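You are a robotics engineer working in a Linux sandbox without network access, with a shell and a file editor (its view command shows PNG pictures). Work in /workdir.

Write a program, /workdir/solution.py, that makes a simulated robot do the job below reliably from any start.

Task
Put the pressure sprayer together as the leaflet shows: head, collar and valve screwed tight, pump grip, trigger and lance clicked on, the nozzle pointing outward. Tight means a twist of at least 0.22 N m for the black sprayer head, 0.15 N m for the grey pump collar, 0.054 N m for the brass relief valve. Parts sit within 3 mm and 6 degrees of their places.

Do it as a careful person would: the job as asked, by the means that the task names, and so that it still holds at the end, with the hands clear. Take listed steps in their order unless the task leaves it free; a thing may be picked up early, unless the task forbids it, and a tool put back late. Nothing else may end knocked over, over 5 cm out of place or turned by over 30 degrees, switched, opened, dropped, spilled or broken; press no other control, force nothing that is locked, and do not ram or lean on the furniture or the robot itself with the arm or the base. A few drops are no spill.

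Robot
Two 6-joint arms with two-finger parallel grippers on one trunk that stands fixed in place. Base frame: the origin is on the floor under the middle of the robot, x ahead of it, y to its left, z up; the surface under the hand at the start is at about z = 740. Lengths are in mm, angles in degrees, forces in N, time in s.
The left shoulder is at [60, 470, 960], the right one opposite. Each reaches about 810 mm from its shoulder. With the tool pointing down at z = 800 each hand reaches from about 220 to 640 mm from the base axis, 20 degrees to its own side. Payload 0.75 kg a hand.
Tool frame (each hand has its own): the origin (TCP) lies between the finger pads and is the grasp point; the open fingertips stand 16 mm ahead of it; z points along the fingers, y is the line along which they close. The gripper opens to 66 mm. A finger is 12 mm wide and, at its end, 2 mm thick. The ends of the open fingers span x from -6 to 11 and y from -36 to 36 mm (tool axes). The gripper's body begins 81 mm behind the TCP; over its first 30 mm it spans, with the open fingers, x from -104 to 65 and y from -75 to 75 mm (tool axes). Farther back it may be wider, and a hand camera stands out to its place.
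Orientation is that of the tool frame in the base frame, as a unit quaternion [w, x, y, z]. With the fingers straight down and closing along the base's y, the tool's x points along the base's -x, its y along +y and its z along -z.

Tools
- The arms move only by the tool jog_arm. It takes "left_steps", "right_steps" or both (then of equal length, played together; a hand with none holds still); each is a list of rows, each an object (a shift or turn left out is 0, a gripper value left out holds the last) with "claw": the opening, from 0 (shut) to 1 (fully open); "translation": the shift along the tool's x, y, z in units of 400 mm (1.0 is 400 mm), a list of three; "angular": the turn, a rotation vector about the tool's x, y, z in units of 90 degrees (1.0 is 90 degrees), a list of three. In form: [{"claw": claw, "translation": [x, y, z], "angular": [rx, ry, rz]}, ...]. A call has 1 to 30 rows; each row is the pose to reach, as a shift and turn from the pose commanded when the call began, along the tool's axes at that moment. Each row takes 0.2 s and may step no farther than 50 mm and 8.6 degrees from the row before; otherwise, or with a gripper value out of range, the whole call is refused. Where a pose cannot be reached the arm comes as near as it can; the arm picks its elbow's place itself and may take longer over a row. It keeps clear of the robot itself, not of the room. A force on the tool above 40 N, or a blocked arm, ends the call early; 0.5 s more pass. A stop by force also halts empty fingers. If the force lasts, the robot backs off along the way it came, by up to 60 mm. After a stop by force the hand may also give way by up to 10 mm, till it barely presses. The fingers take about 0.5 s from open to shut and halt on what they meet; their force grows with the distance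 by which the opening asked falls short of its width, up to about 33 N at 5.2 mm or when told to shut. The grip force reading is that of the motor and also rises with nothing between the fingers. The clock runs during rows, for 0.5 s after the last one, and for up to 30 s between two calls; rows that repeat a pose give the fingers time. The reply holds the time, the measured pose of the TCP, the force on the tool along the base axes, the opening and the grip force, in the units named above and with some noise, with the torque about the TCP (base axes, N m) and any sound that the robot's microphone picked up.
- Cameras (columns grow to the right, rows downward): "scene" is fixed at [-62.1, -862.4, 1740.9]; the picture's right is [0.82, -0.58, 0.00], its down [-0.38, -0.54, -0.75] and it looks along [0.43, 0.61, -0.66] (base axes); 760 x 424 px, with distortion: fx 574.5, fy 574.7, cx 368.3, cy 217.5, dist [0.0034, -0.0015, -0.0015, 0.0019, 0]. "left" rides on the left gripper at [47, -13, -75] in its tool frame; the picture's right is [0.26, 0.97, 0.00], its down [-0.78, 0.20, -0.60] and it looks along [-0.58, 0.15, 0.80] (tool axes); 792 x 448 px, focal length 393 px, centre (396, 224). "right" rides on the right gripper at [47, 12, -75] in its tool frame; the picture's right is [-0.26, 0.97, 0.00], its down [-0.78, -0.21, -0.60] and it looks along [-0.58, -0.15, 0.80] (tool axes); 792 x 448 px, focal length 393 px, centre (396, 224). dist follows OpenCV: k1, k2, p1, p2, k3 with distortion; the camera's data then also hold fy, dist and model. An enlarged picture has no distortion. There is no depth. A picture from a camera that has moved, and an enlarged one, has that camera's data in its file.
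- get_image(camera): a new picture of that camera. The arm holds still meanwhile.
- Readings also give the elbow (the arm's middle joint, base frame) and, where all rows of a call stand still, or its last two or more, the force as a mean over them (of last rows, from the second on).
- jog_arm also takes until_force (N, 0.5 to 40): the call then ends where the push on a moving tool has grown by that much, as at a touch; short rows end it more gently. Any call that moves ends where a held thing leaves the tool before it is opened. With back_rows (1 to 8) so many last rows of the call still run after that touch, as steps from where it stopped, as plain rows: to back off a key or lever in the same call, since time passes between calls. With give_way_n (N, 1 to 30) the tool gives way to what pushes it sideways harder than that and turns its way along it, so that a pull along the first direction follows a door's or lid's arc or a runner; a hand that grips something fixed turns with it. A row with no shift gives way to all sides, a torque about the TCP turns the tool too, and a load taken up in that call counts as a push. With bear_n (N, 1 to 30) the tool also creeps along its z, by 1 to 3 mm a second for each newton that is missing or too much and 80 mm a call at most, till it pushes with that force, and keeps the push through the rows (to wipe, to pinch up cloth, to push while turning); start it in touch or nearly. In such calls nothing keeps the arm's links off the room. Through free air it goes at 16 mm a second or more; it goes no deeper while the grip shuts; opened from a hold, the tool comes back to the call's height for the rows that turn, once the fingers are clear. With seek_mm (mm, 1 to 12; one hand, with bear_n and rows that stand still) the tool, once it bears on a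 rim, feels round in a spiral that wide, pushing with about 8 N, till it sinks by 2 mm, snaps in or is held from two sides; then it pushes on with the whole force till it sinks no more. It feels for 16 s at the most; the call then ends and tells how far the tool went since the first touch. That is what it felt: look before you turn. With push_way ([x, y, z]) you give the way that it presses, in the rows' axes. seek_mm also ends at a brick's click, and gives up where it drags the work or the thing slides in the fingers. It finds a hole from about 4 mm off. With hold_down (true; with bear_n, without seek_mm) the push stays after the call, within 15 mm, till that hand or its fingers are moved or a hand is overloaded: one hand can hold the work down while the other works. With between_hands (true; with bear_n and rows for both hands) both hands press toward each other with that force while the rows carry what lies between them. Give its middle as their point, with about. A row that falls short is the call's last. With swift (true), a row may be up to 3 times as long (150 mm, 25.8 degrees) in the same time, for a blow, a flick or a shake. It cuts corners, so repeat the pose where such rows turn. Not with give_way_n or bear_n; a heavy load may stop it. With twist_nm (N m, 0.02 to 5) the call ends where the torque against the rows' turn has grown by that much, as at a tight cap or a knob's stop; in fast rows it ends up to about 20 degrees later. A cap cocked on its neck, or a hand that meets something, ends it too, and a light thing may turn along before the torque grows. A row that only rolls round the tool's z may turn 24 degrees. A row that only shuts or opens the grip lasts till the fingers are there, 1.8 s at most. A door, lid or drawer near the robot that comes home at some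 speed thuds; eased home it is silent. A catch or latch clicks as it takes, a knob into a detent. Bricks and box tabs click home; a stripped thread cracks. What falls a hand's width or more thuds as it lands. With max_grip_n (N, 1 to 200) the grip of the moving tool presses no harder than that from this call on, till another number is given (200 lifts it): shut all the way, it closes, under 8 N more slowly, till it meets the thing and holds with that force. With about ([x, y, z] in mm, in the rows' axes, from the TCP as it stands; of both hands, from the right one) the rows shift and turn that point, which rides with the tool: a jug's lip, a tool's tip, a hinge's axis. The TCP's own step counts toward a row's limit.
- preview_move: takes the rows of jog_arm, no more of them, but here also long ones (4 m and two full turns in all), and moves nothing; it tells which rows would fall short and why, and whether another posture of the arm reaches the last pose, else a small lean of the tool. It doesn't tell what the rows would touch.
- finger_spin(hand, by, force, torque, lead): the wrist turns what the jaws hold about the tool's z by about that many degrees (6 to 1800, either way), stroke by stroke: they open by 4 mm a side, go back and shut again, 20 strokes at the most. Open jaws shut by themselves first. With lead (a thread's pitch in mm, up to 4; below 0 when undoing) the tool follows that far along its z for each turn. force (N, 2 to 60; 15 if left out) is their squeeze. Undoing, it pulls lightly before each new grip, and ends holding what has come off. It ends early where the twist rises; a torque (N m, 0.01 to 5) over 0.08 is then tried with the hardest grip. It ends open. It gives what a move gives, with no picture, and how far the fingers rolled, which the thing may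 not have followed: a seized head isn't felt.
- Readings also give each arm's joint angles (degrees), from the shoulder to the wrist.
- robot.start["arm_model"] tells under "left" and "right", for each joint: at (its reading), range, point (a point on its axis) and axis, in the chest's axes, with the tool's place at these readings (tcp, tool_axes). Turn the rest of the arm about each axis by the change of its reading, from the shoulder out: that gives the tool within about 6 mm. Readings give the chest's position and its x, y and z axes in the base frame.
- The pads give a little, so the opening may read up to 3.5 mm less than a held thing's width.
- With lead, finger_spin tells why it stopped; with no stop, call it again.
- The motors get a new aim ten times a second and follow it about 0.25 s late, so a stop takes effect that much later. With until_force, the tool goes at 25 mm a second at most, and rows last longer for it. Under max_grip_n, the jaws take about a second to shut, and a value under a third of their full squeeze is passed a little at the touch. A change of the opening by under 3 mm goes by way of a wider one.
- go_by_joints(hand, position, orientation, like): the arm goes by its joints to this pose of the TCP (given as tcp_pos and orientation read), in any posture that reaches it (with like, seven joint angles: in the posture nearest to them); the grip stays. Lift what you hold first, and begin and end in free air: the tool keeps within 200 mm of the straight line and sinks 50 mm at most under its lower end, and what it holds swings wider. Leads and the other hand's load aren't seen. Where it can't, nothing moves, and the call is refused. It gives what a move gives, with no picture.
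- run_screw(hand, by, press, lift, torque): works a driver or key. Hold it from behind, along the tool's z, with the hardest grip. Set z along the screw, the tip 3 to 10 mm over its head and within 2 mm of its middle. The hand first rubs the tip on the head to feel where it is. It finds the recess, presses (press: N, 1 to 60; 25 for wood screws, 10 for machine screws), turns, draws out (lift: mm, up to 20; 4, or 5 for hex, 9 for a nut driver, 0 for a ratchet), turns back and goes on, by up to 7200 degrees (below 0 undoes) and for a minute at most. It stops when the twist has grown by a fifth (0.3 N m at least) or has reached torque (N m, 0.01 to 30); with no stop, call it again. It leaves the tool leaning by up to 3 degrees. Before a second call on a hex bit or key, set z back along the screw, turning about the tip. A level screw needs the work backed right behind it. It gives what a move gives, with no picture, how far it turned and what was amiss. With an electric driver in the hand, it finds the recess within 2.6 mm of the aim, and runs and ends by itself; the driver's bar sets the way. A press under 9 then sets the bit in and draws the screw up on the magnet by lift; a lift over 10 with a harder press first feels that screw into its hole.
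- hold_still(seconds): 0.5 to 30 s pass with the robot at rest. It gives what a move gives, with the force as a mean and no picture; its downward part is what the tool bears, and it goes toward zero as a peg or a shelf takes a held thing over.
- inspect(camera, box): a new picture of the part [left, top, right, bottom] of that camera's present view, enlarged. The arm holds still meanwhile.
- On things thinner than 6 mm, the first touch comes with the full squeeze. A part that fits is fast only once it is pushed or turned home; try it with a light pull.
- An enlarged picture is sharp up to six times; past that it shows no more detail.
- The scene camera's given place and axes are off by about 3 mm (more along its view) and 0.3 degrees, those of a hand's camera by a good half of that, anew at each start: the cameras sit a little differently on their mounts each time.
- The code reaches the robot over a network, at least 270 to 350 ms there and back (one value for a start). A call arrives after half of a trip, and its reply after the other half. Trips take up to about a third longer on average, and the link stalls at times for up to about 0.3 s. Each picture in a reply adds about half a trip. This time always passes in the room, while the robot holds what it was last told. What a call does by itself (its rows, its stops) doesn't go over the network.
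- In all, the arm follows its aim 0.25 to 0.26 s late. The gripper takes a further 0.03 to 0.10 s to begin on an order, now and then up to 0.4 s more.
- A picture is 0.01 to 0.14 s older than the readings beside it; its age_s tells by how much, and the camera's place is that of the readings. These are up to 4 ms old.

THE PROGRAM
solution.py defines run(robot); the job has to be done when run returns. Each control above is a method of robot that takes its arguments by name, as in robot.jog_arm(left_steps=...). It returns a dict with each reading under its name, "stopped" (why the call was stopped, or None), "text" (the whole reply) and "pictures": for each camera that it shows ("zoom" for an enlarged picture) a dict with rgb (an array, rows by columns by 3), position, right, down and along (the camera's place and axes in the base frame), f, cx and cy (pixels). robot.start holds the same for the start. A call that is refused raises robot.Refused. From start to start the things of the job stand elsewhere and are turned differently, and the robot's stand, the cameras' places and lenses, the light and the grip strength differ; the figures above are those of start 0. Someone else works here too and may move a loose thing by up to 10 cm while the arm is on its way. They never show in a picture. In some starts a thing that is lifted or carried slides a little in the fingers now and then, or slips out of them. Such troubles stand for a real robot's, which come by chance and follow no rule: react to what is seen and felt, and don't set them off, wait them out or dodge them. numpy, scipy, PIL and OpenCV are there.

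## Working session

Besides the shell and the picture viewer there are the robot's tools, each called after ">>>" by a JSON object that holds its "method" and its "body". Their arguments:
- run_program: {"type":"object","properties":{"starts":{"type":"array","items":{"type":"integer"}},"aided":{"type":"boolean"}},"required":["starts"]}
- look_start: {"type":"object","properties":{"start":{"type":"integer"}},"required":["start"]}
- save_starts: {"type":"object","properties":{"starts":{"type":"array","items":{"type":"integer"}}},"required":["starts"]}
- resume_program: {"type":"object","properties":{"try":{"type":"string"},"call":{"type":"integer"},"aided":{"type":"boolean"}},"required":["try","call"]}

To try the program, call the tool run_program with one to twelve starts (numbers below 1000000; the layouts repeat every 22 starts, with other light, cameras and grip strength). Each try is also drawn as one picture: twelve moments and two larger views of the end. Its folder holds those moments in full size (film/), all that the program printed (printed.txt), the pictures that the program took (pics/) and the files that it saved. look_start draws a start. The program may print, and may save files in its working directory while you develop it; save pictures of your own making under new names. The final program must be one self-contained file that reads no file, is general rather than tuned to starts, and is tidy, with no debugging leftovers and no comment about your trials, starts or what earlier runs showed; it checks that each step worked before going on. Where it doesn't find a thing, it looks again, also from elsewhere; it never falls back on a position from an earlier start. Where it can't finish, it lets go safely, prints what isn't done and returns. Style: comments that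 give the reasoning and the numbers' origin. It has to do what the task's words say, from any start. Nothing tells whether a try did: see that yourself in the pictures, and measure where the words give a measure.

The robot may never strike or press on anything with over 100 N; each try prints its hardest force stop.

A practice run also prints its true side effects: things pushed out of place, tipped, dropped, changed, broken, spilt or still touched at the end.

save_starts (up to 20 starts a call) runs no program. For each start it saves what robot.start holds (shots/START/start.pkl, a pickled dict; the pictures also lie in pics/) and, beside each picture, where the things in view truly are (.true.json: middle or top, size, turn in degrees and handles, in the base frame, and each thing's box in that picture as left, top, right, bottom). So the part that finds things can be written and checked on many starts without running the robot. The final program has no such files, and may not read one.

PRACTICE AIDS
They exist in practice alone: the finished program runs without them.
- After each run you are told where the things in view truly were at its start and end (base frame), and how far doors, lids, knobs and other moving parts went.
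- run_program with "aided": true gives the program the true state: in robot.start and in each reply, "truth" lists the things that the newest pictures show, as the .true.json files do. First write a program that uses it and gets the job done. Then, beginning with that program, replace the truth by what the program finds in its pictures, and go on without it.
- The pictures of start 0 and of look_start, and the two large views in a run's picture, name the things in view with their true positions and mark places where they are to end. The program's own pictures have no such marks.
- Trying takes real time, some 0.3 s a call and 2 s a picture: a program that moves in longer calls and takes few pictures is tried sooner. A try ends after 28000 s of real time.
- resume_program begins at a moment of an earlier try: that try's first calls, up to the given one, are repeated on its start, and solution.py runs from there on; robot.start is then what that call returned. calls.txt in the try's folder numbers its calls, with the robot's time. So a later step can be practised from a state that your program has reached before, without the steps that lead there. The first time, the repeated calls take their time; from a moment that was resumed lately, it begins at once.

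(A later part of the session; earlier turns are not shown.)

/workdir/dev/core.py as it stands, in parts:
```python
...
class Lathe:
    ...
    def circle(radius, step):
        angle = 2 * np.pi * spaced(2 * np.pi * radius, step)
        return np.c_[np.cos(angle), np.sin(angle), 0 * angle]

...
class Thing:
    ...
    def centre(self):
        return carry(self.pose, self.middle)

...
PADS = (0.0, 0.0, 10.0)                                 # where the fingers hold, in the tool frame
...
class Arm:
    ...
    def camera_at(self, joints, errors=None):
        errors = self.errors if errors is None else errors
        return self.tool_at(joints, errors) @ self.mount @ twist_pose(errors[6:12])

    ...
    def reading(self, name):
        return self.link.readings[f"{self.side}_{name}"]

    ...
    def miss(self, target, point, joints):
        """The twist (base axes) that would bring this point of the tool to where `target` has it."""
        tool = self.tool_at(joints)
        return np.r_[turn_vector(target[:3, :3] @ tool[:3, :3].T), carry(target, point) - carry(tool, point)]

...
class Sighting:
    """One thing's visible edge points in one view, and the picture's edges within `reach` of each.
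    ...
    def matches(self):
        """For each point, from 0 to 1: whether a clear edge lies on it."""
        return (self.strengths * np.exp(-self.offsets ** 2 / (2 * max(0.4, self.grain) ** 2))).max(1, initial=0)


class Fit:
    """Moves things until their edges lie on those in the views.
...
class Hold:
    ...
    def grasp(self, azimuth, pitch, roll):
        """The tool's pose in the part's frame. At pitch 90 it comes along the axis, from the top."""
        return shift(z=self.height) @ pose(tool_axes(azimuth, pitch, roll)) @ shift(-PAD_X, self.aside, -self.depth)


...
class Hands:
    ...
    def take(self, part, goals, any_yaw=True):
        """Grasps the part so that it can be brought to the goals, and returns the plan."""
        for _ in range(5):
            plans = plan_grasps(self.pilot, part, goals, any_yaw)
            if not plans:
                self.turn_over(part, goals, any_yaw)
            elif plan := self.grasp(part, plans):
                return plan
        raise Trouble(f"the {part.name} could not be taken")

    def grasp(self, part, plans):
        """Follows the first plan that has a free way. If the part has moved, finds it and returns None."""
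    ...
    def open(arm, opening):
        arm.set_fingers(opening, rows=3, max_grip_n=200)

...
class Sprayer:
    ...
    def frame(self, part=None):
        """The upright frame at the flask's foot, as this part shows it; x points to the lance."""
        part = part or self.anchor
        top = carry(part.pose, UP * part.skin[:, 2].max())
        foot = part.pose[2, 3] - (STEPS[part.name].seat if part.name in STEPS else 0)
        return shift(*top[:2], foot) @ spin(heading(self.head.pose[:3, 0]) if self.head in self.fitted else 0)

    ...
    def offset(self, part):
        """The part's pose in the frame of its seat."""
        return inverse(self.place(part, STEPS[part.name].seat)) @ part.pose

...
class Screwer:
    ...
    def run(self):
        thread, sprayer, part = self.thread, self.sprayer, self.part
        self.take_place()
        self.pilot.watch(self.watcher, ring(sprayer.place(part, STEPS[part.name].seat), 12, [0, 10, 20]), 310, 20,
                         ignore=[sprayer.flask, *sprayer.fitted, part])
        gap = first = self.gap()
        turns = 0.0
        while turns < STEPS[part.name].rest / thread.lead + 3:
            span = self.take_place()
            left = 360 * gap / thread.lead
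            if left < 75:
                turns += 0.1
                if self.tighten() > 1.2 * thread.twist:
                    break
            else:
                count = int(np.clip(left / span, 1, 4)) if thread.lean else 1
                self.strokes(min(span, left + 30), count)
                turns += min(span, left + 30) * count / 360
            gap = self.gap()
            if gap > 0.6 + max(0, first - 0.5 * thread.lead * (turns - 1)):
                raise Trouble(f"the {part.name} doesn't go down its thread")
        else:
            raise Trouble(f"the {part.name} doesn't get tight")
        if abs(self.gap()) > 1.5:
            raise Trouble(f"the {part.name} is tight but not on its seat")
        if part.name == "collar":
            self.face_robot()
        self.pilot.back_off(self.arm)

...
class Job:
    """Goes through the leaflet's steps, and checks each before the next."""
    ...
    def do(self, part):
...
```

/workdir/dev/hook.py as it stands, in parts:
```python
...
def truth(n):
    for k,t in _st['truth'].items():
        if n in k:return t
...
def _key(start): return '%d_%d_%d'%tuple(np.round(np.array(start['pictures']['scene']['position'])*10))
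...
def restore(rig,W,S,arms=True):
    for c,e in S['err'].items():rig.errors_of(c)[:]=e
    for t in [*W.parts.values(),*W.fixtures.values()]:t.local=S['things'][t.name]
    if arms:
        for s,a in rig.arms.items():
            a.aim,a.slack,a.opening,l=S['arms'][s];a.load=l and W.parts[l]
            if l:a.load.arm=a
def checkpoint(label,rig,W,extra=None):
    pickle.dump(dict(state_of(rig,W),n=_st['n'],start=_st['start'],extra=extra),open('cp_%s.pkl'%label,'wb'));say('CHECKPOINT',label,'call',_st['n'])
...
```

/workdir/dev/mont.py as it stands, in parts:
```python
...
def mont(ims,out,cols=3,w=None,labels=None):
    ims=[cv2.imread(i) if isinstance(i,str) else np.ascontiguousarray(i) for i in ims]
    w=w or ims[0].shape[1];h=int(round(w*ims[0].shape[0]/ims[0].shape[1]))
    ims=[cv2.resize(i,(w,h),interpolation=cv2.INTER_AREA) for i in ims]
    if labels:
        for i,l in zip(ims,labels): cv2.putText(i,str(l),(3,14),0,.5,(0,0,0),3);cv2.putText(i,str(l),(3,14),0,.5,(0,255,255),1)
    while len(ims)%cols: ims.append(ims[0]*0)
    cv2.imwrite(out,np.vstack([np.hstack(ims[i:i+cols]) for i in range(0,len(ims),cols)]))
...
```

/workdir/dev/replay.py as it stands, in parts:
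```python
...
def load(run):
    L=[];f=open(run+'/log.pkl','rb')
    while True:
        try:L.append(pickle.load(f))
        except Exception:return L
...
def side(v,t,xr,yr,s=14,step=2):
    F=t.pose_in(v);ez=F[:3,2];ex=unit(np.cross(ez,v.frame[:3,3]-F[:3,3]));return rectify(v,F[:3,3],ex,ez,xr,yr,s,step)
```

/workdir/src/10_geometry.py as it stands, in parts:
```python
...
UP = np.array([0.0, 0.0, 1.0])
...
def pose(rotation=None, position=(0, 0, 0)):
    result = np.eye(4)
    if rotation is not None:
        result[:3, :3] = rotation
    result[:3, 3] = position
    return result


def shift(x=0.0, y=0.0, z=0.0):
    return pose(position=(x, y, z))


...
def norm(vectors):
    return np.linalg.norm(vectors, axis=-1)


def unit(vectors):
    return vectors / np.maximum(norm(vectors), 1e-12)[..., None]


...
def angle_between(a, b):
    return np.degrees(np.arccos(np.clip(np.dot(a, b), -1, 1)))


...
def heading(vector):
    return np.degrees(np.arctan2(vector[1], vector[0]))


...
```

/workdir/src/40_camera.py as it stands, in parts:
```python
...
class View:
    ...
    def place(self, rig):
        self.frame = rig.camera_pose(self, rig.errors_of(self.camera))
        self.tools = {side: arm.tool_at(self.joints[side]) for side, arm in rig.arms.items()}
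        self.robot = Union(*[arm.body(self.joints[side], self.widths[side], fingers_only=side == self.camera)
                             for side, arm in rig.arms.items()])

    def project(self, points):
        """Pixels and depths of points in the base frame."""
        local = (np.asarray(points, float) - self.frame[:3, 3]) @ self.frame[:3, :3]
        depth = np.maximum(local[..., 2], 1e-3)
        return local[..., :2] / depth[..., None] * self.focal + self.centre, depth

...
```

```bash
cd /workdir; cat src/90_job.py; cat dev/hook.py dev/replay.py build py dev/o.sh dev/ed.py
```

```text
# --------------------------------------------------------------------------------------
# The job
# --------------------------------------------------------------------------------------

ATTEMPTS = 6        # for each part


class Job:
    """Goes through the leaflet's steps, and checks each before the next."""

    def __init__(self, robot):
        self.rig, self.world = Rig(robot), World()
        self.pilot = Pilot(self.rig, self.world)
        self.eyes = Eyes(self.rig, self.world, self.pilot)
        self.hands = Hands(self.rig, self.world, self.pilot, self.eyes)
        self.sprayer = Sprayer(self.world, self.eyes)
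        self.yaw = 0.0          # how the part in hand is to arrive turned about its axis
        self.clicked = set()

    def run(self):
        self.eyes.survey()
        for part in self.world.parts.values():
            self.do(part)

    def do(self, part):
        for attempt in range(ATTEMPTS):
            try:
                if attempt:
                    self.recover(part, regrasp=attempt % 2 == 0)
                return self.stand_flask() if part is self.sprayer.flask else self.fit_on(part)
            except Trouble as trouble:
                print(f"{part.name}: {trouble}")
        raise Lost(f"the {part.name} would not go on in {ATTEMPTS} attempts")

    def stand_flask(self):
        """Sets the flask on the table before the board. Only there does an upright hand reach over it."""
        world, flask = self.world, self.sprayer.flask
        spots = carry(world.board.local, list(itertools.product((-240, -255, -270), range(-300, 301, 10), [-BOARD_THICKNESS])))
        near, far = np.sort([norm((spots - arm.shoulder)[:, :2]) for arm in self.rig.arms.values()], axis=0)
        cost = (np.maximum(0, near - 500) / 30 + np.maximum(0, far - 580) / 50 + world.off_board(spots) / 60
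                + (np.maximum(0, 170 - world.clearance(spots, [flask])) / 35) ** 2)
        place = shift(*spots[cost.argmin()])
        goals = [shift(z=30) @ place, place]
        if not flask.arm:
            self.yaw = self.hands.take(flask, goals).yaw
            self.hands.lift(flask.arm)
        arm = flask.arm
        self.eyes.look_in_hand(arm)
        self.choose_yaw(arm, goals)
        self.hands.put(arm, place @ spin(self.yaw))
        self.pilot.watch(self.rig.other(arm), ring(place, 30, [20, 80, 140]), 300, ignore=[flask])
        self.sprayer.locate([self.rig.other(arm), arm])

    def fit_on(self, part):
        step, sprayer = STEPS[part.name], self.sprayer
        if part.arm or not sprayer.holds(part) or not (part.name in THREADS or self.is_home(part)):
            arm = self.bring(part)
            if not sprayer.look_at(part, [self.rig.other(arm), arm]):
                raise Trouble(f"the {part.name} is not seen in its place")
        if part.name in THREADS:
            Screwer(self, part).run()
        if not self.is_home(part):
            raise Trouble(f"the {part.name} is not home")
        sprayer.add(part)

    def is_home(self, part):
        """The task allows 3 mm and 6 degrees; a little is kept for the error of measuring."""
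        offset = self.sprayer.offset(part)
        angle = np.degrees(norm(turn_vector(offset[:3, :3]))) if part.name == "lance" else angle_between(offset[:3, 2], UP)
        top = UP * part.skin[:, 2].max() * (part.name != "lance")      # the foot of a tube is out of sight
        return norm(carry(offset, top) - top) < 2.8 and angle < 4.5 and (part in self.clicked or not STEPS[part.name].clicks)

    def bring(self, part):
        """Takes the part, finds its way in, lowers or clicks it and lets go. Returns the arm."""
        step, sprayer = STEPS[part.name], self.sprayer
        goals = [sprayer.place(part, height) for height in (step.mouths[0][0] + 35, step.seat + step.rest)]
        inside = sprayer.holds(part) and part.name != "seal"
        if not part.arm and inside:
            self.yaw = heading(sprayer.offset(part)[:3, 0]) * (part.name != "lance")
            self.hands.take(part, [goals[-1] @ spin(self.yaw)], any_yaw=False)
        elif not part.arm:
            self.yaw = self.hands.take(part, goals, any_yaw=part.name != "lance").yaw
            self.hands.lift(part.arm)
        arm, snaps = part.arm, self.rig.link.snaps
        if not inside:
            self.hold_over(arm, goals)
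            for height, base in step.mouths:
                (self.hook if part.name == "seal" else self.enter)(arm, height, self.world.parts[base])
        if step.clicks:
            self.click(arm, snaps)
        elif part.name != "seal":
            self.lower(arm, step.rest)
        self.hands.release(arm)
        return arm

    def choose_yaw(self, arm, goals):
        """Keeps the planned yaw if the part, as it now sits in the fingers, can arrive so; else the nearest."""
        part = arm.load
        room = self.pilot.gauge(arm, arm.width + 8, [part], alone=True)
        for change in sorted(range(-180, 180, 10), key=abs) if part.name != "lance" else [0]:
            joints = [arm.joints_for(goal @ spin(self.yaw + change) @ inverse(part.local), 0.5) for goal in goals]
            if all(each is not None for each in joints) and room(joints[-1]) > -2.5:
                self.yaw += change
                return
        raise NoWay(f"the {part.name} can't be brought to its place as it is held")

    def tool_for(self, arm, height, base=None):
        """The tool's pose that has the held part at this height over its seat."""
        return self.sprayer.place(arm.load, height, base) @ spin(self.yaw) @ inverse(arm.load.local)

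    def height(self, arm, base=None):
        return arm.load.pose[2, 3] - self.sprayer.frame(base)[2, 3]

    def hold_over(self, arm, goals):
        """Carries the part over its place, has the other hand look from the side, and measures both."""
        part, watcher = arm.load, self.rig.other(arm)
        mouth = STEPS[part.name].mouths[0][0]
        self.eyes.look_in_hand(arm)
        self.choose_yaw(arm, goals)
        self.pilot.travel(arm, self.tool_for(arm, mouth + 28))
        self.watch_mouth(arm, mouth)
        self.sprayer.locate([watcher, arm])
        self.eyes.look_in_hand(arm, [watcher])

    def watch_mouth(self, arm, height, anew=False):
        """The watching hand looks across the holding hand's line of sight; if `anew`, also across its own last."""
        watcher, mouth = self.rig.other(arm), self.sprayer.place(arm.load, height)
        unlike = [unit((mouth - each.camera_at(each.joints))[:3, 3]) for each in [arm] + [watcher] * anew]
        foot = arm.load.skin[arm.load.skin[:, 2] < 1]
        self.pilot.watch(watcher, ring(mouth, norm(foot).max() + 4, [2, 10, 20]), 220, 20, unlike, [arm.load])

    def measure(self, arm, height, base):
        """Fits the held part and the one that it is to meet in the same two pictures, so that the arms' errors drop out."""
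        part, mouth = arm.load, self.sprayer.place(arm.load, height, base)
        points = np.vstack([carry(part.pose, part.skin[part.skin[:, 2] < 80]), ring(mouth, 25, [-20])])
        views = self.eyes.views([arm, self.rig.other(arm)], points)
        doubts = {part: doubt(part, 2, 1.5), base: doubt(base, 1.5 if base.name == "rod" else 0, [1.5, 1.5, 1], 1.5)}
        if part not in self.eyes.fit(views, doubts):
            self.eyes.look_in_hand(arm, [self.rig.other(arm)])
        if base is self.sprayer.anchor:
            self.sprayer.align()

    def enter(self, arm, mouth, base):
        """Centres the part just over a mouth and sinks it; if it lands on the rim, lifts it and tries again."""
        part, step = arm.load, STEPS[arm.load.name]
        for attempt in range(6):
            if abs(self.height(arm, base) - mouth - 3) > 3 or attempt:
                self.pilot.glide(arm, self.tool_for(arm, mouth + 5, base))
                if attempt in (2, 4):
                    self.watch_mouth(arm, mouth, anew=True)
            self.measure(arm, mouth, base)
            arm.settle(self.tool_for(arm, mouth + 2, base), spread(1.8, np.array([step.play, step.play, 1.8])),
                       part.local[:3, 3], tries=25)
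            for _ in range(int((self.height(arm, base) - mouth + 6) / 2.5) + 1):
                arm.sink(2.5)
                if self.height(arm, base) < mouth - 3:
                    break
            self.measure(arm, mouth, base)
            if self.height(arm, base) < mouth - 2 and norm((part.pose - self.sprayer.place(part, mouth, base))[:2, 3]) < 3:
                return
        raise Trouble(f"the {part.name} keeps landing on the {base.name}")

    def hook(self, arm, mouth, strainer):
        """A finger is inside the seal, so it can't be lowered flat. Its far side is dipped over the
        strainer's collar and drawn up to it; let go, the near side falls into place."""
        seal = arm.load
        for beyond, rise in ((3, 8), (2.5, -0.5), (0.2, -1)):
            level_pose = self.sprayer.place(seal, mouth + rise, strainer) @ spin(self.yaw)
            away = -unit(carry(inverse(seal.local), (PAD_X, 0, 13)) * [1, 1, 0])
            target = level_pose @ pose(turn(np.cross(UP, away) * np.radians(12)), away * beyond) @ inverse(seal.local)
            self.pilot.glide(arm, target)
            arm.settle(target, spread(3, 2.0 if rise > 0 else 0.9), seal.local[:3, 3])
            if beyond > 1:
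                self.measure(arm, mouth, strainer)

    def lower(self, arm, above_seat):
        """Leads the part down its axis until it is there or stops."""
        goal = STEPS[arm.load.name].seat + above_seat
        for _ in range(8):
            before = self.height(arm)
            if before < goal + 1.5:
                break
            self.pilot.glide(arm, self.tool_for(arm, max(before - 25, goal)), pace=0.2)
            if before - self.height(arm) < 0.3 * min(25, before - goal):
                break

    def click(self, arm, snaps):
        """Presses harder and harder until the catch is heard; it takes at about 7 N."""
        part = arm.load
        self.lower(arm, 2)
        joints = arm.joints
        for force in (5, 9, 13, 18, 24):
            arm.follow([arm.pressing(joints, push(self.sprayer, part, force))], 0.15, rest=2)
            if self.rig.link.snaps > snaps:
                self.clicked.add(part)
                break

    def recover(self, part, regrasp):
        """After trouble: frees the hands and finds out where the part is."""
        sprayer = self.sprayer
        self.rig.link.call("hold_still", seconds=1.5)       # what fell comes to rest
        for arm in self.rig.arms.values():
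            arm.relax()
            if arm.load and arm.width < 1.0:
                part.local, part.arm, arm.load = part.pose, None, None
            if not arm.load:
                Hands.open(arm, max(arm.opening, arm.width + 9))
                if self.pilot.gauge(arm, FULL_OPENING, alone=True)(arm.joints) < 15:
                    self.pilot.back_off(arm)
            elif part is not sprayer.flask and sprayer.holds(part):
                self.hands.release(arm)
            elif self.pilot.gauge(arm, alone=True)(arm.joints) < 15:
                self.hands.lift(arm)
            arm.go(arm.joints - SAG)
        if part.arm and regrasp:
            self.hands.put_aside(part.arm)
        elif not part.arm and not (self.is_on_sprayer(part) or part.local is not None and self.eyes.confirm(part)):
            self.eyes.seek(part, None if part.local is None else part.centre)

    def is_on_sprayer(self, part):
        """If the part was last known near its seat, both hands look for it there."""
        sprayer, (left, right) = self.sprayer, self.rig.arms.values()
        if part is sprayer.flask or part.local is None or norm(sprayer.offset(part)[:2, 3]) > 25:
            return False
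        mouth = sprayer.place(part, STEPS[part.name].mouths[-1][0])
        self.pilot.watch(left, ring(mouth, 20, [0, 15]), 260, ignore=[part])
        self.pilot.watch(right, ring(mouth, 20, [0, 15]), 260, unlike=[unit((mouth - left.tool)[:3, 3])], ignore=[part])
        sprayer.locate([left, right])
        return sprayer.look_at(part, [left, right])

    def finish(self):
        """Lets go safely and takes the hands clear."""
        for arm in self.rig.arms.values():
            with contextlib.suppress(Trouble):
                arm.relax()
                if arm.load and arm.load is not self.sprayer.flask and self.sprayer.holds(arm.load):
                    self.hands.release(arm)
                elif arm.load:
                    self.hands.lift(arm)
                    self.hands.put_aside(arm)
                elif self.world.board.local is not None and self.pilot.gauge(arm, alone=True)(arm.joints) < 10:
                    Hands.open(arm, max(arm.opening, arm.width + 9))
                    self.pilot.back_off(arm)
        for arm in self.rig.arms.values():
            with contextlib.suppress(Trouble):
                if self.world.board.local is not None:
                    self.pilot.park(arm)


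def run(robot):
    job = Job(robot)
    try:
        job.run()
        print("The sprayer is put together.")
    except (Trouble, Lost) as reason:
        missing = [name for name in STEPS if job.world.parts[name] not in job.sprayer.fitted]
        print(f"Stopped, because {reason}. Not done: {', '.join(missing)}.")
    job.finish()

# ---- dev hooks ----
import sys, pickle, time, builtins
np.set_printoptions(suppress=True,precision=2,linewidth=190)
_out=open('out.txt','w',buffering=1);_log=open('log.pkl','wb');_st={'n':0,'pic':0,'truth':{},'t':0}
def say(*a): builtins.print('[%d p%d %.0fs]'%(_st['n'],_st['pic'],_st['t']),*a,file=_out)
def short(r): return ' | '.join(l for l in r['text'].split('\n') if not l.startswith(('left_','right_','chest','t:','taken')) and 'joints allow' not in l and 'times; it has' not in l)
class Spy:
    def __init__(s,robot):
        s._r=robot;s.start=robot.start;s.Refused=robot.Refused;s._rec('start',{},robot.start)
    def _rec(s,name,k,r):
        _st['t']=r.get('t',_st['t'])
        for t in r.get('truth') or []: _st['truth'][t['name']]=dict(t,n=_st['n'])
        d={a:b for a,b in r.items() if a not in('pictures','left','right','scene','zoom')}
        d['pictures']={c:dict({a:b for a,b in p.items() if a!='rgb'},file='%03d_%s.png'%(_st['pic'],c)) for c,p in r.get('pictures',{}).items()}
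        pickle.dump((name,k,d),_log);_log.flush()
    def __getattr__(s,name):
        def f(**k):
            _st['n']+=1;r=getattr(s._r,name)(**k)
            if r.get('pictures'):_st['pic']+=1
            s._rec(name,k,r)
            if short(r) or r['stopped']:say('  <',name,r['stopped'] or '',short(r))
            return r
        return f
def truth(n):
    for k,t in _st['truth'].items():
        if n in k:return t
def tsay(*ns): say('  TRUE',*['%s %s y%d t%d%s;'%(n,[int(v) for v in truth(n)['centre']],truth(n)['yaw'],truth(n)['tilt'],'' if truth(n)['n']==_st['n'] else '(old)') for n in ns if truth(n)])
import os,glob,json
def _key(start): return '%d_%d_%d'%tuple(np.round(np.array(start['pictures']['scene']['position'])*10))
def state_of(rig,W): return dict(err={c:rig.errors_of(c).copy() for c in rig.first},arms={s:(a.aim,a.slack,a.opening,a.load and a.load.name) for s,a in rig.arms.items()},
    things={t.name:t.local for t in [*W.parts.values(),*W.fixtures.values()]})
def restore(rig,W,S,arms=True):
    for c,e in S['err'].items():rig.errors_of(c)[:]=e
    for t in [*W.parts.values(),*W.fixtures.values()]:t.local=S['things'][t.name]
    if arms:
        for s,a in rig.arms.items():
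            a.aim,a.slack,a.opening,l=S['arms'][s];a.load=l and W.parts[l]
            if l:a.load.arm=a
def checkpoint(label,rig,W,extra=None):
    pickle.dump(dict(state_of(rig,W),n=_st['n'],start=_st['start'],extra=extra),open('cp_%s.pkl'%label,'wb'));say('CHECKPOINT',label,'call',_st['n'])
def begin(robot,resume=None):
    """rig, world, extra; from a checkpoint or the cache"""
    spy=Spy(robot);W=World()
    if resume:
        S=pickle.load(open('/workdir/runs/%s/cp_%s.pkl'%resume,'rb'));now=spy.start;spy.start=pickle.load(open(S['start'],'rb'));rig=Rig(spy)
        _st.update(n=S['n'],start=S['start']);restore(rig,W,S)
        if 'left_tcp_pos' in now:rig.link.readings=now
        else:rig.link.call('hold_still',seconds=.5)
        return rig,W,S['extra']
    rig=Rig(spy);f='/workdir/cache/'+_key(robot.start);_st['start']=f+'_start.pkl';pickle.dump({k:v for k,v in robot.start.items()},open(_st['start'],'wb'))
    for arm in rig.arms.values():
        q=arm.joints_for(mirrored(arm,*PARKED));arm.follow([q]);arm.go(q)
    if os.path.exists(f+'.pkl'):restore(rig,W,pickle.load(open(f+'.pkl','rb')),False);return rig,W,None
    V=[rig.look('scene')]+[rig.zoom('scene',P,190) for P in ([800,-150,860],[520,250,750],[520,-250,750])]
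    for arm in rig.arms.values():
        for s in SURVEY:arm.follow([arm.joints_for(mirrored(arm,*s))],rest=1);V.append(rig.look(arm.side))
        arm.follow([arm.joints_for(mirrored(arm,*PARKED))])
    V=[v for v in V if v];n,pts=calibrate(rig,V);tints=[Tints(v) for v in V];W.find_board(tints);pts=pts[W.on_table(pts)];level(rig,V,pts,W.ground(pts));W.fit_board(V)
    say(n,[(n,round(W.find(W.parts[n],tints),2)) for n in 'flask head seal rod lance barrel strainer grip collar trigger valve'.split()])
    pickle.dump(state_of(rig,W),open(f+'.pkl','wb'));return rig,W,None
_shots=[]
def shot(view,things,occ,label='',focus=None,rad=None,size=300,frame=None):
    if view is None:return
    import copy
    view=copy.copy(view)
    if frame is not None:view.frame=frame
    c=carry(things[0].pose_in(view),things[0].middle) if focus is None else focus;u,d=view.project(c);r=(rad or things[0].radius*1.2)*view.focal/d;s=size/2/r
    sg=-1 if view.frame[2,1]>0 else 1
    M=np.array([[sg*s,0,size/2-sg*s*u[0]],[0,sg*s,size/2-sg*s*u[1]]]);src=np.ascontiguousarray(view.rgb[:,:,::-1])
    if s<.7:src=cv2.GaussianBlur(src,(0,0),min(.4/s,5))
    im=cv2.warpAffine(src,M,(size,size),flags=cv2.INTER_CUBIC);im=(255*(im/255)**.75).astype(np.uint8)
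    for t in things:
        S=Sighting(view,t,occ,1.2)
        for p,m in zip(view.project(S.points)[0],S.matches()):
            q=np.clip(M@np.r_[p,1],-999,9999);cv2.circle(im,(int(q[0]*16),int(q[1]*16)),10,(0,255,0) if m>.3 else (255,0,255),-1,cv2.LINE_AA,4)
    l='%d %s %s'%(_st['n'],view.camera[0],label);cv2.putText(im,l,(2,12),0,.42,(0,0,0),3);cv2.putText(im,l,(2,12),0,.42,(0,255,255),1)
    _shots.append(1);cv2.imwrite('shot_%03d_%d.jpg'%(len(_shots),_st['n']),im)
def show(fit,label='',focus=None,rad=None):
    for v,o in zip(fit.views,fit.state[6*len(fit.movers):].reshape(-1,3)):shot(v,fit.movers,fit.things,label,focus,rad,frame=shift(*o)@v.frame)
    say('  fit',label,*['%s q%.2f d%s r%s sd%s'%(t.name,fit.quality[t],fit.state[6*i+3:6*i+6].round(1),np.degrees(fit.state[6*i:6*i+3]).round(1),np.sqrt(np.diag(fit.sureness[t]))[3:].round(1)) for i,t in enumerate(fit.movers)],'cam',fit.state[6*len(fit.movers)+3:].round(1))
import pickle,cv2,numpy as np,glob,sys
from core import *
from mont import mont,plot
np.set_printoptions(suppress=True,precision=2,linewidth=190)
def load(run):
    L=[];f=open(run+'/log.pkl','rb')
    while True:
        try:L.append(pickle.load(f))
        except Exception:return L
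def withpics(run,r):
    r=dict(r);r['pictures']={c:dict(p,rgb=cv2.imread(picfile(run,p['file']))[:,:,::-1]) for c,p in r['pictures'].items()};return r
class Fake:
    def __init__(s,start):s.start=start
def views_of(run,L,rig,lo=1,hi=9999):
    V={}
    for n,k,r in L[1:]:
        if 'left_tcp_pos' in r:rig.link.readings=r
        for c,p in r['pictures'].items():
            i=int(p['file'].split('_')[0])
            if lo<=i<=hi:V[i]=View(rig,k['camera'],withpics(run,r)['pictures'][c])
    return V
def open_run(run):
    L=load(run);rig=Rig(Fake(withpics(run,L[0][2])))
    try:
        e=pickle.load(open(run+'/cal.pkl','rb'))
        for c in e:rig.errors_of(c)[:]=e[c]
    except FileNotFoundError:pass
    return L,rig

_files={}
def picfile(run,f):
    i=int(f.split('_')[0]) if isinstance(f,str) else f
    if i==0:return run+'/pics/'+f
    if run not in _files:_files[run]=sorted(glob.glob(run+'/pics/*.png'),key=lambda x:int(x.split('/')[-1].split('_')[0]));_files[run]=_files[run][len(pickle.load(open(run+'/log.pkl','rb'))[2]['pictures']):]
    return _files[run][i-1]
def rectify(v,O,ex,ey,xr,yr,s,step=5,gamma=1):
    xs=np.arange(xr[0],xr[1],1/s);ys=np.arange(yr[1],yr[0],-1/s)
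    P=np.asarray(O)+xs[None,:,None]*ex+ys[:,None,None]*ey;u=v.project(P)[0].astype(np.float32)
    im=cv2.remap(v.rgb[:,:,::-1],u[...,0],u[...,1],cv2.INTER_CUBIC);im=(255*(im/255)**gamma).astype(np.uint8);g=im.copy()
    for x in np.arange(np.ceil(xr[0]/step)*step,xr[1],step):cv2.line(g,(int(round((x-xr[0])*s)),0),(int(round((x-xr[0])*s)),9999),(255,0,0) if x%(2*step)==0 else (255,255,0))
    for y in np.arange(np.ceil(yr[0]/step)*step,yr[1],step):cv2.line(g,(0,int(round((yr[1]-y)*s))),(9999,int(round((yr[1]-y)*s))),(255,0,0) if y%(2*step)==0 else (255,255,0))
    im=cv2.addWeighted(im,.72,g,.28,0)
    for x in np.arange(np.ceil(xr[0]/step/2)*step*2,xr[1],step*2):cv2.putText(im,'%d'%x,(int((x-xr[0])*s)-6,10),0,.35,(255,0,0))
    for y in np.arange(np.ceil(yr[0]/step/2)*step*2,yr[1],step*2):cv2.putText(im,'%d'%y,(0,int((yr[1]-y)*s)+4),0,.35,(255,0,0))
    return im
def hcat(ims):
    h=max(i.shape[0] for i in ims);return np.hstack([np.pad(i,((0,h-i.shape[0]),(0,2),(0,0))) for i in ims])
def vcat(ims):
    w=max(i.shape[1] for i in ims);return np.vstack([np.pad(i,((0,2),(0,w-i.shape[1]),(0,0))) for i in ims])
def draw(view,things,occ=None,size=400,focus=None,margin=1.15,gamma=.8,flip=True,shiftcam=None,rad=None):
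    """crop round the focus with model edges as dots"""
    occ=occ if occ is not None else things;focus=things[0] if focus is None else focus
    c=carry(focus.pose_in(view),focus.middle) if hasattr(focus,'middle') else np.asarray(focus,float);u,d=view.project(c);r=(rad or focus.radius*margin)*view.focal/d;s=size/2/r
    sg=-1 if flip and view.frame[2,1]>0 else 1
    M=np.array([[sg*s,0,size/2-sg*s*u[0]],[0,sg*s,size/2-sg*s*u[1]]]);src=view.rgb[:,:,::-1]
    if s<.7:src=cv2.GaussianBlur(src,(0,0),.4/s)
    im=cv2.warpAffine(np.ascontiguousarray(src),M,(size,size),flags=cv2.INTER_CUBIC);im=(255*(im/255)**gamma).astype(np.uint8)
    for t in things:
        S=Sighting(view,t,occ,1.2)
        for p,m,o in zip(view.project(S.points)[0],S.matches(),S.outline):
            q=M@np.r_[p,1];cv2.circle(im,(int(q[0]*16),int(q[1]*16)),14,((0,255,0) if o else (255,255,0)) if m>.3 else (255,0,255),-1,cv2.LINE_AA,4)
    return im
def truths(L,upto=10**9):
    T={}
    for n,k,r in L[:upto+1]:
        for t in r.get('truth') or []:T[t['name']]=t
    return lambda n:next((t for k,t in T.items() if n in k),None)
def surveyed(run):
    L,rig=open_run(run);V=list(views_of(run,L,rig,1,26).values());T=truths(L,52)
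    e,pts=pickle.load(open(run+'/cal2.pkl','rb'))
    for c in e:rig.errors_of(c)[:]=e[c]
    for v in V:v.place(rig)
    W=World();tints=[Tints(v) for v in V];W.find_board(tints);pts=pts[W.on_table(pts)];level(rig,V,pts,W.ground(pts));W.fit_board(V)
    return L,rig,V,T,W,tints
def crop(view,c,rad,size,img=None):
    u,d=view.project(c);s=size/2/(rad*view.focal/d);sg=-1 if view.frame[2,1]>0 else 1
    return cv2.warpAffine(np.ascontiguousarray(view.rgb[:,:,::-1] if img is None else img),np.array([[sg*s,0,size/2-sg*s*u[0]],[0,sg*s,size/2-sg*s*u[1]]]),(size,size))
def at_cp(run,label):
    """rig, world and the run's views, with the state of that checkpoint"""
    S=pickle.load(open('runs/%s/cp_%s.pkl'%(run,label),'rb'));rig=Rig(Fake(pickle.load(open(S['start'],'rb'))));W=World()
    for c,e in S['err'].items():rig.errors_of(c)[:]=e
    for t in [*W.parts.values(),*W.fixtures.values()]:t.local=S['things'][t.name]
    for s,a in rig.arms.items():
        l=S['arms'][s][3]
        if l:W.parts[l].arm=a
    L=load('runs/'+run);return rig,W,views_of('runs/'+run,L,rig)
def side(v,t,xr,yr,s=14,step=2):
    F=t.pose_in(v);ez=F[:3,2];ex=unit(np.cross(ez,v.frame[:3,3]-F[:3,3]));return rectify(v,F[:3,3],ex,ez,xr,yr,s,step)
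#!/bin/bash
# ./build            -> clean solution.py
# ./build dev/x.py   -> solution.py with dev hooks and that script appended
cd /workdir; cat src/*.py > dev/core.py
if [ -n "$1" ]; then cat dev/core.py dev/hook.py "$@" > solution.py; else cp dev/core.py solution.py; fi
python3 -m py_compile solution.py
#!/bin/bash
OMP_NUM_THREADS=1 OPENBLAS_NUM_THREADS=1 PYTHONPATH=$PYTHONPATH:/workdir/dev exec python3 "$@"
#!/bin/bash
# o.sh [run] : out.txt + montage of shots
cd /workdir; r=${1:-$(ls -d runs/* | tail -1)}; cat $r/out.txt | sed 's/  */ /g; s/\[ /[/g; s/ \]/]/g; s/np.float64//g; s/np.int64//g' | cut -c1-260; ./py - <<P
import glob;from mont import mont
f=sorted(glob.glob('$r/shot_*.jpg'))[-${2:-20}:]
if f:mont(f,'v/a.png',min(5,len(f)))
P
def sub(f,*pairs):
    import glob
    f=glob.glob('/workdir/src/%s*'%f)[0] if f[0].isdigit() else f
    s=open(f).read()
    for a,b in pairs:
        assert s.count(a)==1,(f,a,s.count(a))
        s=s.replace(a,b)
    open(f,'w').write(s)
def swap(f,start,end,new):
    """replaces from `start` up to (not including) `end`"""
    import glob
    f=glob.glob('/workdir/src/%s*'%f)[0] if f[0].isdigit() else f
    s=open(f).read();assert s.count(start)==1,(f,start,s.count(start));i=s.index(start);j=s.index(end,i+1) if end else len(s)
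    open(f,'w').write(s[:i]+new+s[j:])
```

```bash
cd /workdir; df -h . | tail -1; du -sh runs shots cache; ls runs | tail -5; ls runs/035*; free -m
cat > dev/prod.py <<'EOF'
# ---- hooks for the production job ----
import functools,traceback
RESUME=None;STOP_AFTER=None;SHOTS=True
def print(*a,**k): say('PRINT',*a)
def _name(x):
    if isinstance(x,Thing):return x.name
    if isinstance(x,Arm):return x.side[0].upper()
    if isinstance(x,(float,np.floating)):return '%.2f'%x
    if isinstance(x,(int,str,bool,np.integer,np.bool_)):return str(x)
    if isinstance(x,(list,tuple)) and x and isinstance(x[0],(Thing,Arm)):return '['+','.join(map(_name,x))+']'
    if isinstance(x,Plan):return 'plan(%s c%.1f h%.0f pitch%.0f roll%s yaw%.0f)'%(x.arm.side[0],x.cost,x.hold.height,np.degrees(np.arcsin(-x.grasp[2,2])),'0' if x.grasp[2,0]<=1e-6 else '180',x.yaw)
    return ''
_depth=[0]
def trace(cls,name,after=None,quiet=False):
    f=cls.__dict__[name];static=isinstance(f,staticmethod);f=getattr(cls,name)
    @functools.wraps(f)
    def g(*a,**k):
        lab=name+'('+' '.join(x for x in [_name(x) for x in a]+['%s=%s'%(n,_name(v)) for n,v in k.items() if _name(v)] if x)+')'
        if not quiet:say('.'*_depth[0]+lab)
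        _depth[0]+=1;t0=time.process_time()
        try:r=f(*a,**k)
        except Exception as e:
            _depth[0]-=1
            if not getattr(e,'_said',0):say('.'*_depth[0]+'!!',lab,type(e).__name__,e);e._said=1
            raise
        _depth[0]-=1;x=after(r,*a,**k) if after else '';dt=time.process_time()-t0
        if _name(r) or x or (quiet and dt>2):say('.'*_depth[0]+(lab if quiet else name),'->',_name(r),x or '','cpu%.0f'%dt if dt>2 else '')
        return r
    setattr(cls,name,staticmethod(g) if static else g)
def _tru(n):
    k={'flask':'flask','head':'head','collar':'collar','grip':'grip','rod':'rod','barrel':'barrel'}.get(n,n);t=truth(k)
    return '' if not t else 'true %s y%d t%d%s'%([round(v,1) for v in t['centre']],t['yaw'],t['tilt'],'' if t['n']>=_st['n']-2 else '(old)')
def _where(p): return 'None' if p.local is None else '%s t%.0f'%(p.centre.round(1),angle_between(p.pose[:3,2],UP))
def _off(sp,p):
    o=sp.offset(p);return 'off%s tilt%.1f yaw%.0f'%(o[:3,3].round(1),angle_between(o[:3,2],UP),heading(o[:3,0]))
_fits=[]
_fit_init=Fit.__init__
def _fi(s,*a):_fit_init(s,*a);s.locals=[t.local for t in s.movers];_fits.append(s);del _fits[:-4]
Fit.__init__=_fi
def _showfit(F,label):
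    keep=[t.local for t in F.movers]
    for t,l in zip(F.movers,F.locals):t.local=l
    if SHOTS:
        for v,o in zip(F.views,F.state[6*len(F.movers):].reshape(-1,3)):wshot(v,F.movers,F.things,label,shift(*o)@v.frame)
    for t,l in zip(F.movers,keep):t.local=l
    return ' '.join('%s q%.2f d%s r%s'%(t.name,F.quality[t],F.state[6*i+3:6*i+6].round(1),np.degrees(F.state[6*i:6*i+3]).round(1)) for i,t in enumerate(F.movers))+' '+''.join(v.camera[0] for v in F.views)
def wshot(view,things,occ,label,frame):
    import copy
    view=copy.copy(view);view.frame=frame;h,w=view.rgb.shape[:2];s=384/w
    im=cv2.resize(np.ascontiguousarray(view.rgb[:,:,::-1]),(384,217),interpolation=cv2.INTER_AREA);im=(255*(im/255)**.75).astype(np.uint8)
    for t in things:
        S=Sighting(view,t,occ,1.2)
        for p,m in zip(view.project(S.points)[0],S.matches()):
            q=np.clip((p+.5)*s-.5,-999,9999);cv2.circle(im,(int(q[0]*16),int(q[1]*16)),10,(0,255,0) if m>.3 else (255,0,255),-1,cv2.LINE_AA,4)
    if view.frame[2,1]>0:im=np.ascontiguousarray(im[::-1,::-1])
    l='%d %s %s'%(_st['n'],view.camera[0],label);cv2.putText(im,l,(2,12),0,.42,(0,0,0),3);cv2.putText(im,l,(2,12),0,.42,(0,255,255),1)
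    _shots.append(1);cv2.imwrite('shot_%04d_%03d.jpg'%(_st['n'],len(_shots)),im)
trace(Eyes,'fit',lambda r,s,v,d:_showfit(_fits[-1],'+'.join(t.name for t in d)),True)
trace(Eyes,'search',lambda r,s,v,t,*a:_showfit(max([f for f in _fits if t in f.quality],key=lambda f:f.quality[t]),'search '+t.name),True)
trace(Eyes,'survey',lambda r,s:'\n'+'\n'.join('   %s %s %s'%(p.name,_where(p),_tru(p.name)) for p in s.world.parts.values()))
trace(Eyes,'seek',lambda r,s,p,*a:_where(p)+' '+_tru(p.name));trace(Eyes,'confirm');trace(World,'find',None,True)
trace(Hands,'grasp',lambda r,s,p,*a:r and 'w%.1f q%s'%(r.arm.width,np.degrees(r.arm.joints).round()));trace(Hands,'release');trace(Hands,'put');trace(Hands,'put_aside');trace(Hands,'turn_over')
trace(Pilot,'travel',None,True);trace(Pilot,'watch',lambda r,s,arm,P,*a,**k:'az%.0f el%.0f d%.0f'%(lambda w:(heading(w),np.degrees(np.arcsin(-unit(w)[2])),norm(w)))(P.mean(0)-arm.camera_at(arm.joints)[:3,3]),True);trace(Pilot,'park',None,True)
def _settled(r,s,target,tol,point=PADS,tries=8):
    m=s.miss(target,point,s.joints);return 'miss%s %.1fdeg'%(m[3:].round(1),np.degrees(norm(m[:3]))) if norm(m/tol)>1 or tol[3]<1.05 else ''
trace(Arm,'settle',_settled,True)
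trace(Sprayer,'locate',lambda r,s,a:'%s y%.0f %s %s'%(s.frame()[:3,3].round(1),heading(s.frame()[:3,0]),_tru('flask'),_tru('head') if s.head in s.fitted else ''),True);trace(Sprayer,'look_at',lambda r,s,p,a:_off(s,p)+' '+_tru(p.name),True)
trace(Screwer,'strokes',lambda r,s,*a:'M%.2f'%s.arm.reading('moment')[2],True);trace(Screwer,'tighten',None,True);trace(Screwer,'gap',lambda r,s:_tru(s.part.name),True);trace(Screwer,'face_robot')
trace(Job,'hold_over');trace(Job,'enter');trace(Job,'hook');trace(Job,'recover');trace(Job,'finish');trace(Job,'is_on_sprayer')
trace(Job,'measure',lambda r,s,arm,h,b:'rel%s tilt%.1f'%((arm.load.pose-s.sprayer.place(arm.load,h,b))[:3,3].round(1),angle_between(arm.load.pose[:3,2],UP)),True)
trace(Job,'lower',lambda r,s,arm,*a:_off(s.sprayer,arm.load),True);trace(Job,'click',lambda r,s,arm,*a:_off(s.sprayer,arm.load),True)
_pg=plan_grasps
def plan_grasps(*a,**k):
    t0=time.process_time();r=_pg(*a,**k)
    if len(a)<5:say('.'*_depth[0]+'plans',*map(_name,r[:2]),'cpu%.0f'%(time.process_time()-t0))
    return r
def job_state(job): return dict(yaw=job.yaw,clicked=[p.name for p in job.clicked],fitted=[p.name for p in job.sprayer.fitted],boards=job.eyes.boards,snaps=job.rig.link.snaps,rng=job.pilot.random,pic=_st['pic'],readings={k:v for k,v in job.rig.link.readings.items() if k not in('pictures','left','right','scene','zoom')})
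def job_restore(job,S):
    restore(job.rig,job.world,S);X=S['extra'];P=job.world.parts
    job.yaw=X['yaw'];job.clicked={P[n] for n in X['clicked']};job.sprayer.fitted=[P[n] for n in X['fitted']];job.eyes.boards=X['boards'];job.rig.link.snaps=X['snaps'];job.pilot.random=X['rng'];job.rig.link.readings=X['readings']
_do=Job.do
class Enough(Exception):pass
def _do2(s,part):
    checkpoint(part.name,s.rig,s.world,job_state(s));t0,n0,c0=_st['t'],_st['n'],time.process_time();_do(s,part)
    say('DONE',part.name,'%.0fs %d calls cpu%.0f'%(_st['t']-t0,_st['n']-n0,time.process_time()-c0))
    if part.name==STOP_AFTER:raise Enough()
Job.do=_do2
_run=run
def run(robot):
    spy=Spy(robot)
    if RESUME:
        S=pickle.load(open(glob.glob('/workdir/runs/%s*/cp_%s.pkl'%RESUME)[0],'rb'));spy.start=pickle.load(open(S['start'],'rb'));_st.update(n=S['n'],start=S['start'])
        def go(job):
            job_restore(job,S)
            if 'left_tcp_pos' in robot.start:job.rig.link.readings=robot.start
            P=list(job.world.parts.values())
            for p in P[P.index(job.world.parts[RESUME[1]]):]:job.do(p)
        Job.run=go
    else:
        _st['start']='/workdir/cache/'+_key(robot.start)+'_start.pkl';pickle.dump(dict(robot.start),open(_st['start'],'wb'))
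    try:_run(spy)
    except Enough:pass
    except Exception:say('CRASH',traceback.format_exc())
    say('END cpu %.0f'%time.process_time())
EOF
cat > dev/o.sh <<'EOF'
#!/bin/bash
# o.sh run [from [to]] : out.txt between these calls + montage of the last 20 shots in that range
cd /workdir; ./py dev/o.py "$@"
EOF
cat > dev/o.py <<'EOF'
import sys,glob,re
from mont import mont
a=sys.argv[1:];r=sorted(glob.glob('runs/%s*'%(a[0] if a and a[0]!='-' else '')))[-1];lo=int(a[1]) if len(a)>1 else 0;hi=int(a[2]) if len(a)>2 else 10**6
n=0
for l in open(r+'/out.txt'):
    m=re.match(r'\[(\d+) p\d+ (\d+)s\]',l)
    if m:n=int(m[1]);l=m[1]+l[m.end():]
    if lo<=n<=hi:print(re.sub(r'(\d)\.([ \]])',r'\1\2',re.sub(r' +',' ',l.rstrip()).replace('[ ','[').replace(' ]',']')).replace('-0 ','0 ').replace('-0]','0]').replace(' r[0 0 0]','')[:230])
f=[x for x in sorted(glob.glob(r+'/shot_*.jpg')) if lo<=int(x.split('shot_')[1][:4])<=hi][-int(a[3]) if len(a)>3 else -16:]
if f:mont(f,'v/a.png',min(4,len(f)))
EOF
cat dev/mont.py; python3 -c "
import json;print([t['name'] for t in json.load(open('shots/1/pics/000_scene.true.json'))['things']])" 2>/dev/null || ls shots/1/pics
```

```text
/dev/vda        252G  2.3G   79G   3% /
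738M	runs
97M	shots
3.0M	cache
031_start23
032_start23
033_start23
034_start23
035_start23
calls.txt
cp_lance.pkl
cp_lance_in.pkl
cp_trigger.pkl
cp_trigger_in.pkl
film
film.png
log.pkl
out.txt
pics
printed.txt
shot_001_614.jpg
shot_002_628.jpg
shot_003_628.jpg
shot_004_644.jpg
shot_005_644.jpg
shot_006_654.jpg
shot_007_654.jpg
shot_008_656.jpg
shot_009_656.jpg
shot_010_659.jpg
shot_011_669.jpg
shot_012_669.jpg
shot_013_684.jpg
shot_014_684.jpg
shot_015_696.jpg
shot_016_696.jpg
shot_017_698.jpg
shot_018_698.jpg
solution.py
               total        used        free      shared  buff/cache   available
Mem:            3984         258        3819          13          62        3726
Swap:              0           0           0
import sys,cv2,numpy as np,glob
def mont(ims,out,cols=3,w=None,labels=None):
    ims=[cv2.imread(i) if isinstance(i,str) else np.ascontiguousarray(i) for i in ims]
    w=w or ims[0].shape[1];h=int(round(w*ims[0].shape[0]/ims[0].shape[1]))
    ims=[cv2.resize(i,(w,h),interpolation=cv2.INTER_AREA) for i in ims]
    if labels:
        for i,l in zip(ims,labels): cv2.putText(i,str(l),(3,14),0,.5,(0,0,0),3);cv2.putText(i,str(l),(3,14),0,.5,(0,255,255),1)
    while len(ims)%cols: ims.append(ims[0]*0)
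    cv2.imwrite(out,np.vstack([np.hstack(ims[i:i+cols]) for i in range(0,len(ims),cols)]))
if __name__=='__main__':
    f=sys.argv[3:];mont(f,'/workdir/v/m.png',int(sys.argv[1]),int(sys.argv[2]),[x.split('/')[-1][:-4] for x in f])
def plot(series,xr,yr,title='',w=400,h=260,gx=.5,gy=.5):
    im=np.full((h,w,3),255,np.uint8);P=lambda x,y:(int((x-xr[0])/(xr[1]-xr[0])*w),int(h-(y-yr[0])/(yr[1]-yr[0])*h))
    for x in np.arange(np.ceil(xr[0]/gx)*gx,xr[1],gx):cv2.line(im,P(x,yr[0]),P(x,yr[1]),(120,)*3 if abs(x)<1e-6 else (220,)*3)
    for y in np.arange(np.ceil(yr[0]/gy)*gy,yr[1],gy):cv2.line(im,P(xr[0],y),P(xr[1],y),(120,)*3 if abs(y)<1e-6 else (220,)*3)
    for (x,y),c in zip(series,[(255,0,0),(0,160,0),(0,0,255),(0,0,0),(200,0,200),(0,160,200)]):
        for a,b in zip(x,y):cv2.circle(im,P(a,b),2,c,-1)
    cv2.putText(im,title,(4,14),0,.5,(0,0,0));cv2.rectangle(im,(0,0),(w-1,h-1),(0,0,0));return im
['teal sprayer flask', 'white strainer tube', 'red neck seal', 'brass pump barrel', 'piston rod', 'black sprayer head', 'grey pump collar', 'yellow pump grip', 'brass relief valve', 'red thumb trigger', 'brass spray lance', 'sprayer kit board']
```

```bash
cd /workdir; ./build dev/prod.py && echo ok
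```

```text
ok
```

>>> {"method": "run_program", "body": {"starts": [23], "aided": true}}

```text
start 23: the program ran to its end; ended at 1761 s after 1003 calls; force stops 0; side effects: none; picture: runs/036_start23/film.png
truly, at the start (base frame, mm): teal sprayer flask middle [486.0, 43.0, 824.0], turned -66.0 degrees; white strainer tube middle [512.0, 429.0, 797.0], turned 64.0 degrees; red neck seal middle [470.0, 270.0, 759.0], turned -90.0 degrees; brass pump barrel middle [590.0, 378.0, 808.0], turned 150.0 degrees; piston rod middle [470.0, -90.0, 820.0], turned -90.0 degrees; black sprayer head middle [617.0, 183.0, 780.0], turned 157.0 degrees; grey pump collar middle [386.0, 162.0, 754.0], turned 158.0 degrees; yellow pump grip middle [309.0, -132.0, 755.0], turned -14.0 degrees; brass relief valve middle [478.0, -359.0, 761.0], turned -57.0 degrees; red thumb trigger middle [657.0, -86.0, 760.0], turned -86.0 degrees; brass spray lance middle [580.0, -285.0, 789.0], turned -90.0 degrees; sprayer kit board middle [560.0, 40.0, 776.0], turned -90.0 degrees
truly, at the end (base frame, mm): teal sprayer flask middle [301.0, 30.0, 815.0], turned -48.0 degrees; white strainer tube middle [302.0, 30.0, 853.0], turned 84.0 degrees; red neck seal middle [302.0, 30.0, 895.0], turned 5.0 degrees; brass pump barrel middle [301.0, 30.0, 882.0], turned -115.0 degrees; black sprayer head middle [285.0, 23.0, 907.0], turned 21.0 degrees; grey pump collar middle [301.0, 30.0, 937.0], turned -176.0 degrees; yellow pump grip middle [301.0, 30.0, 969.0], turned 52.0 degrees; brass relief valve middle [264.0, 16.0, 925.0], turned 9.0 degrees; red thumb trigger middle [236.0, 5.0, 924.0], turned -96.0 degrees; brass spray lance middle [439.0, -235.0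, 756.0], turned -90.0 degrees
```

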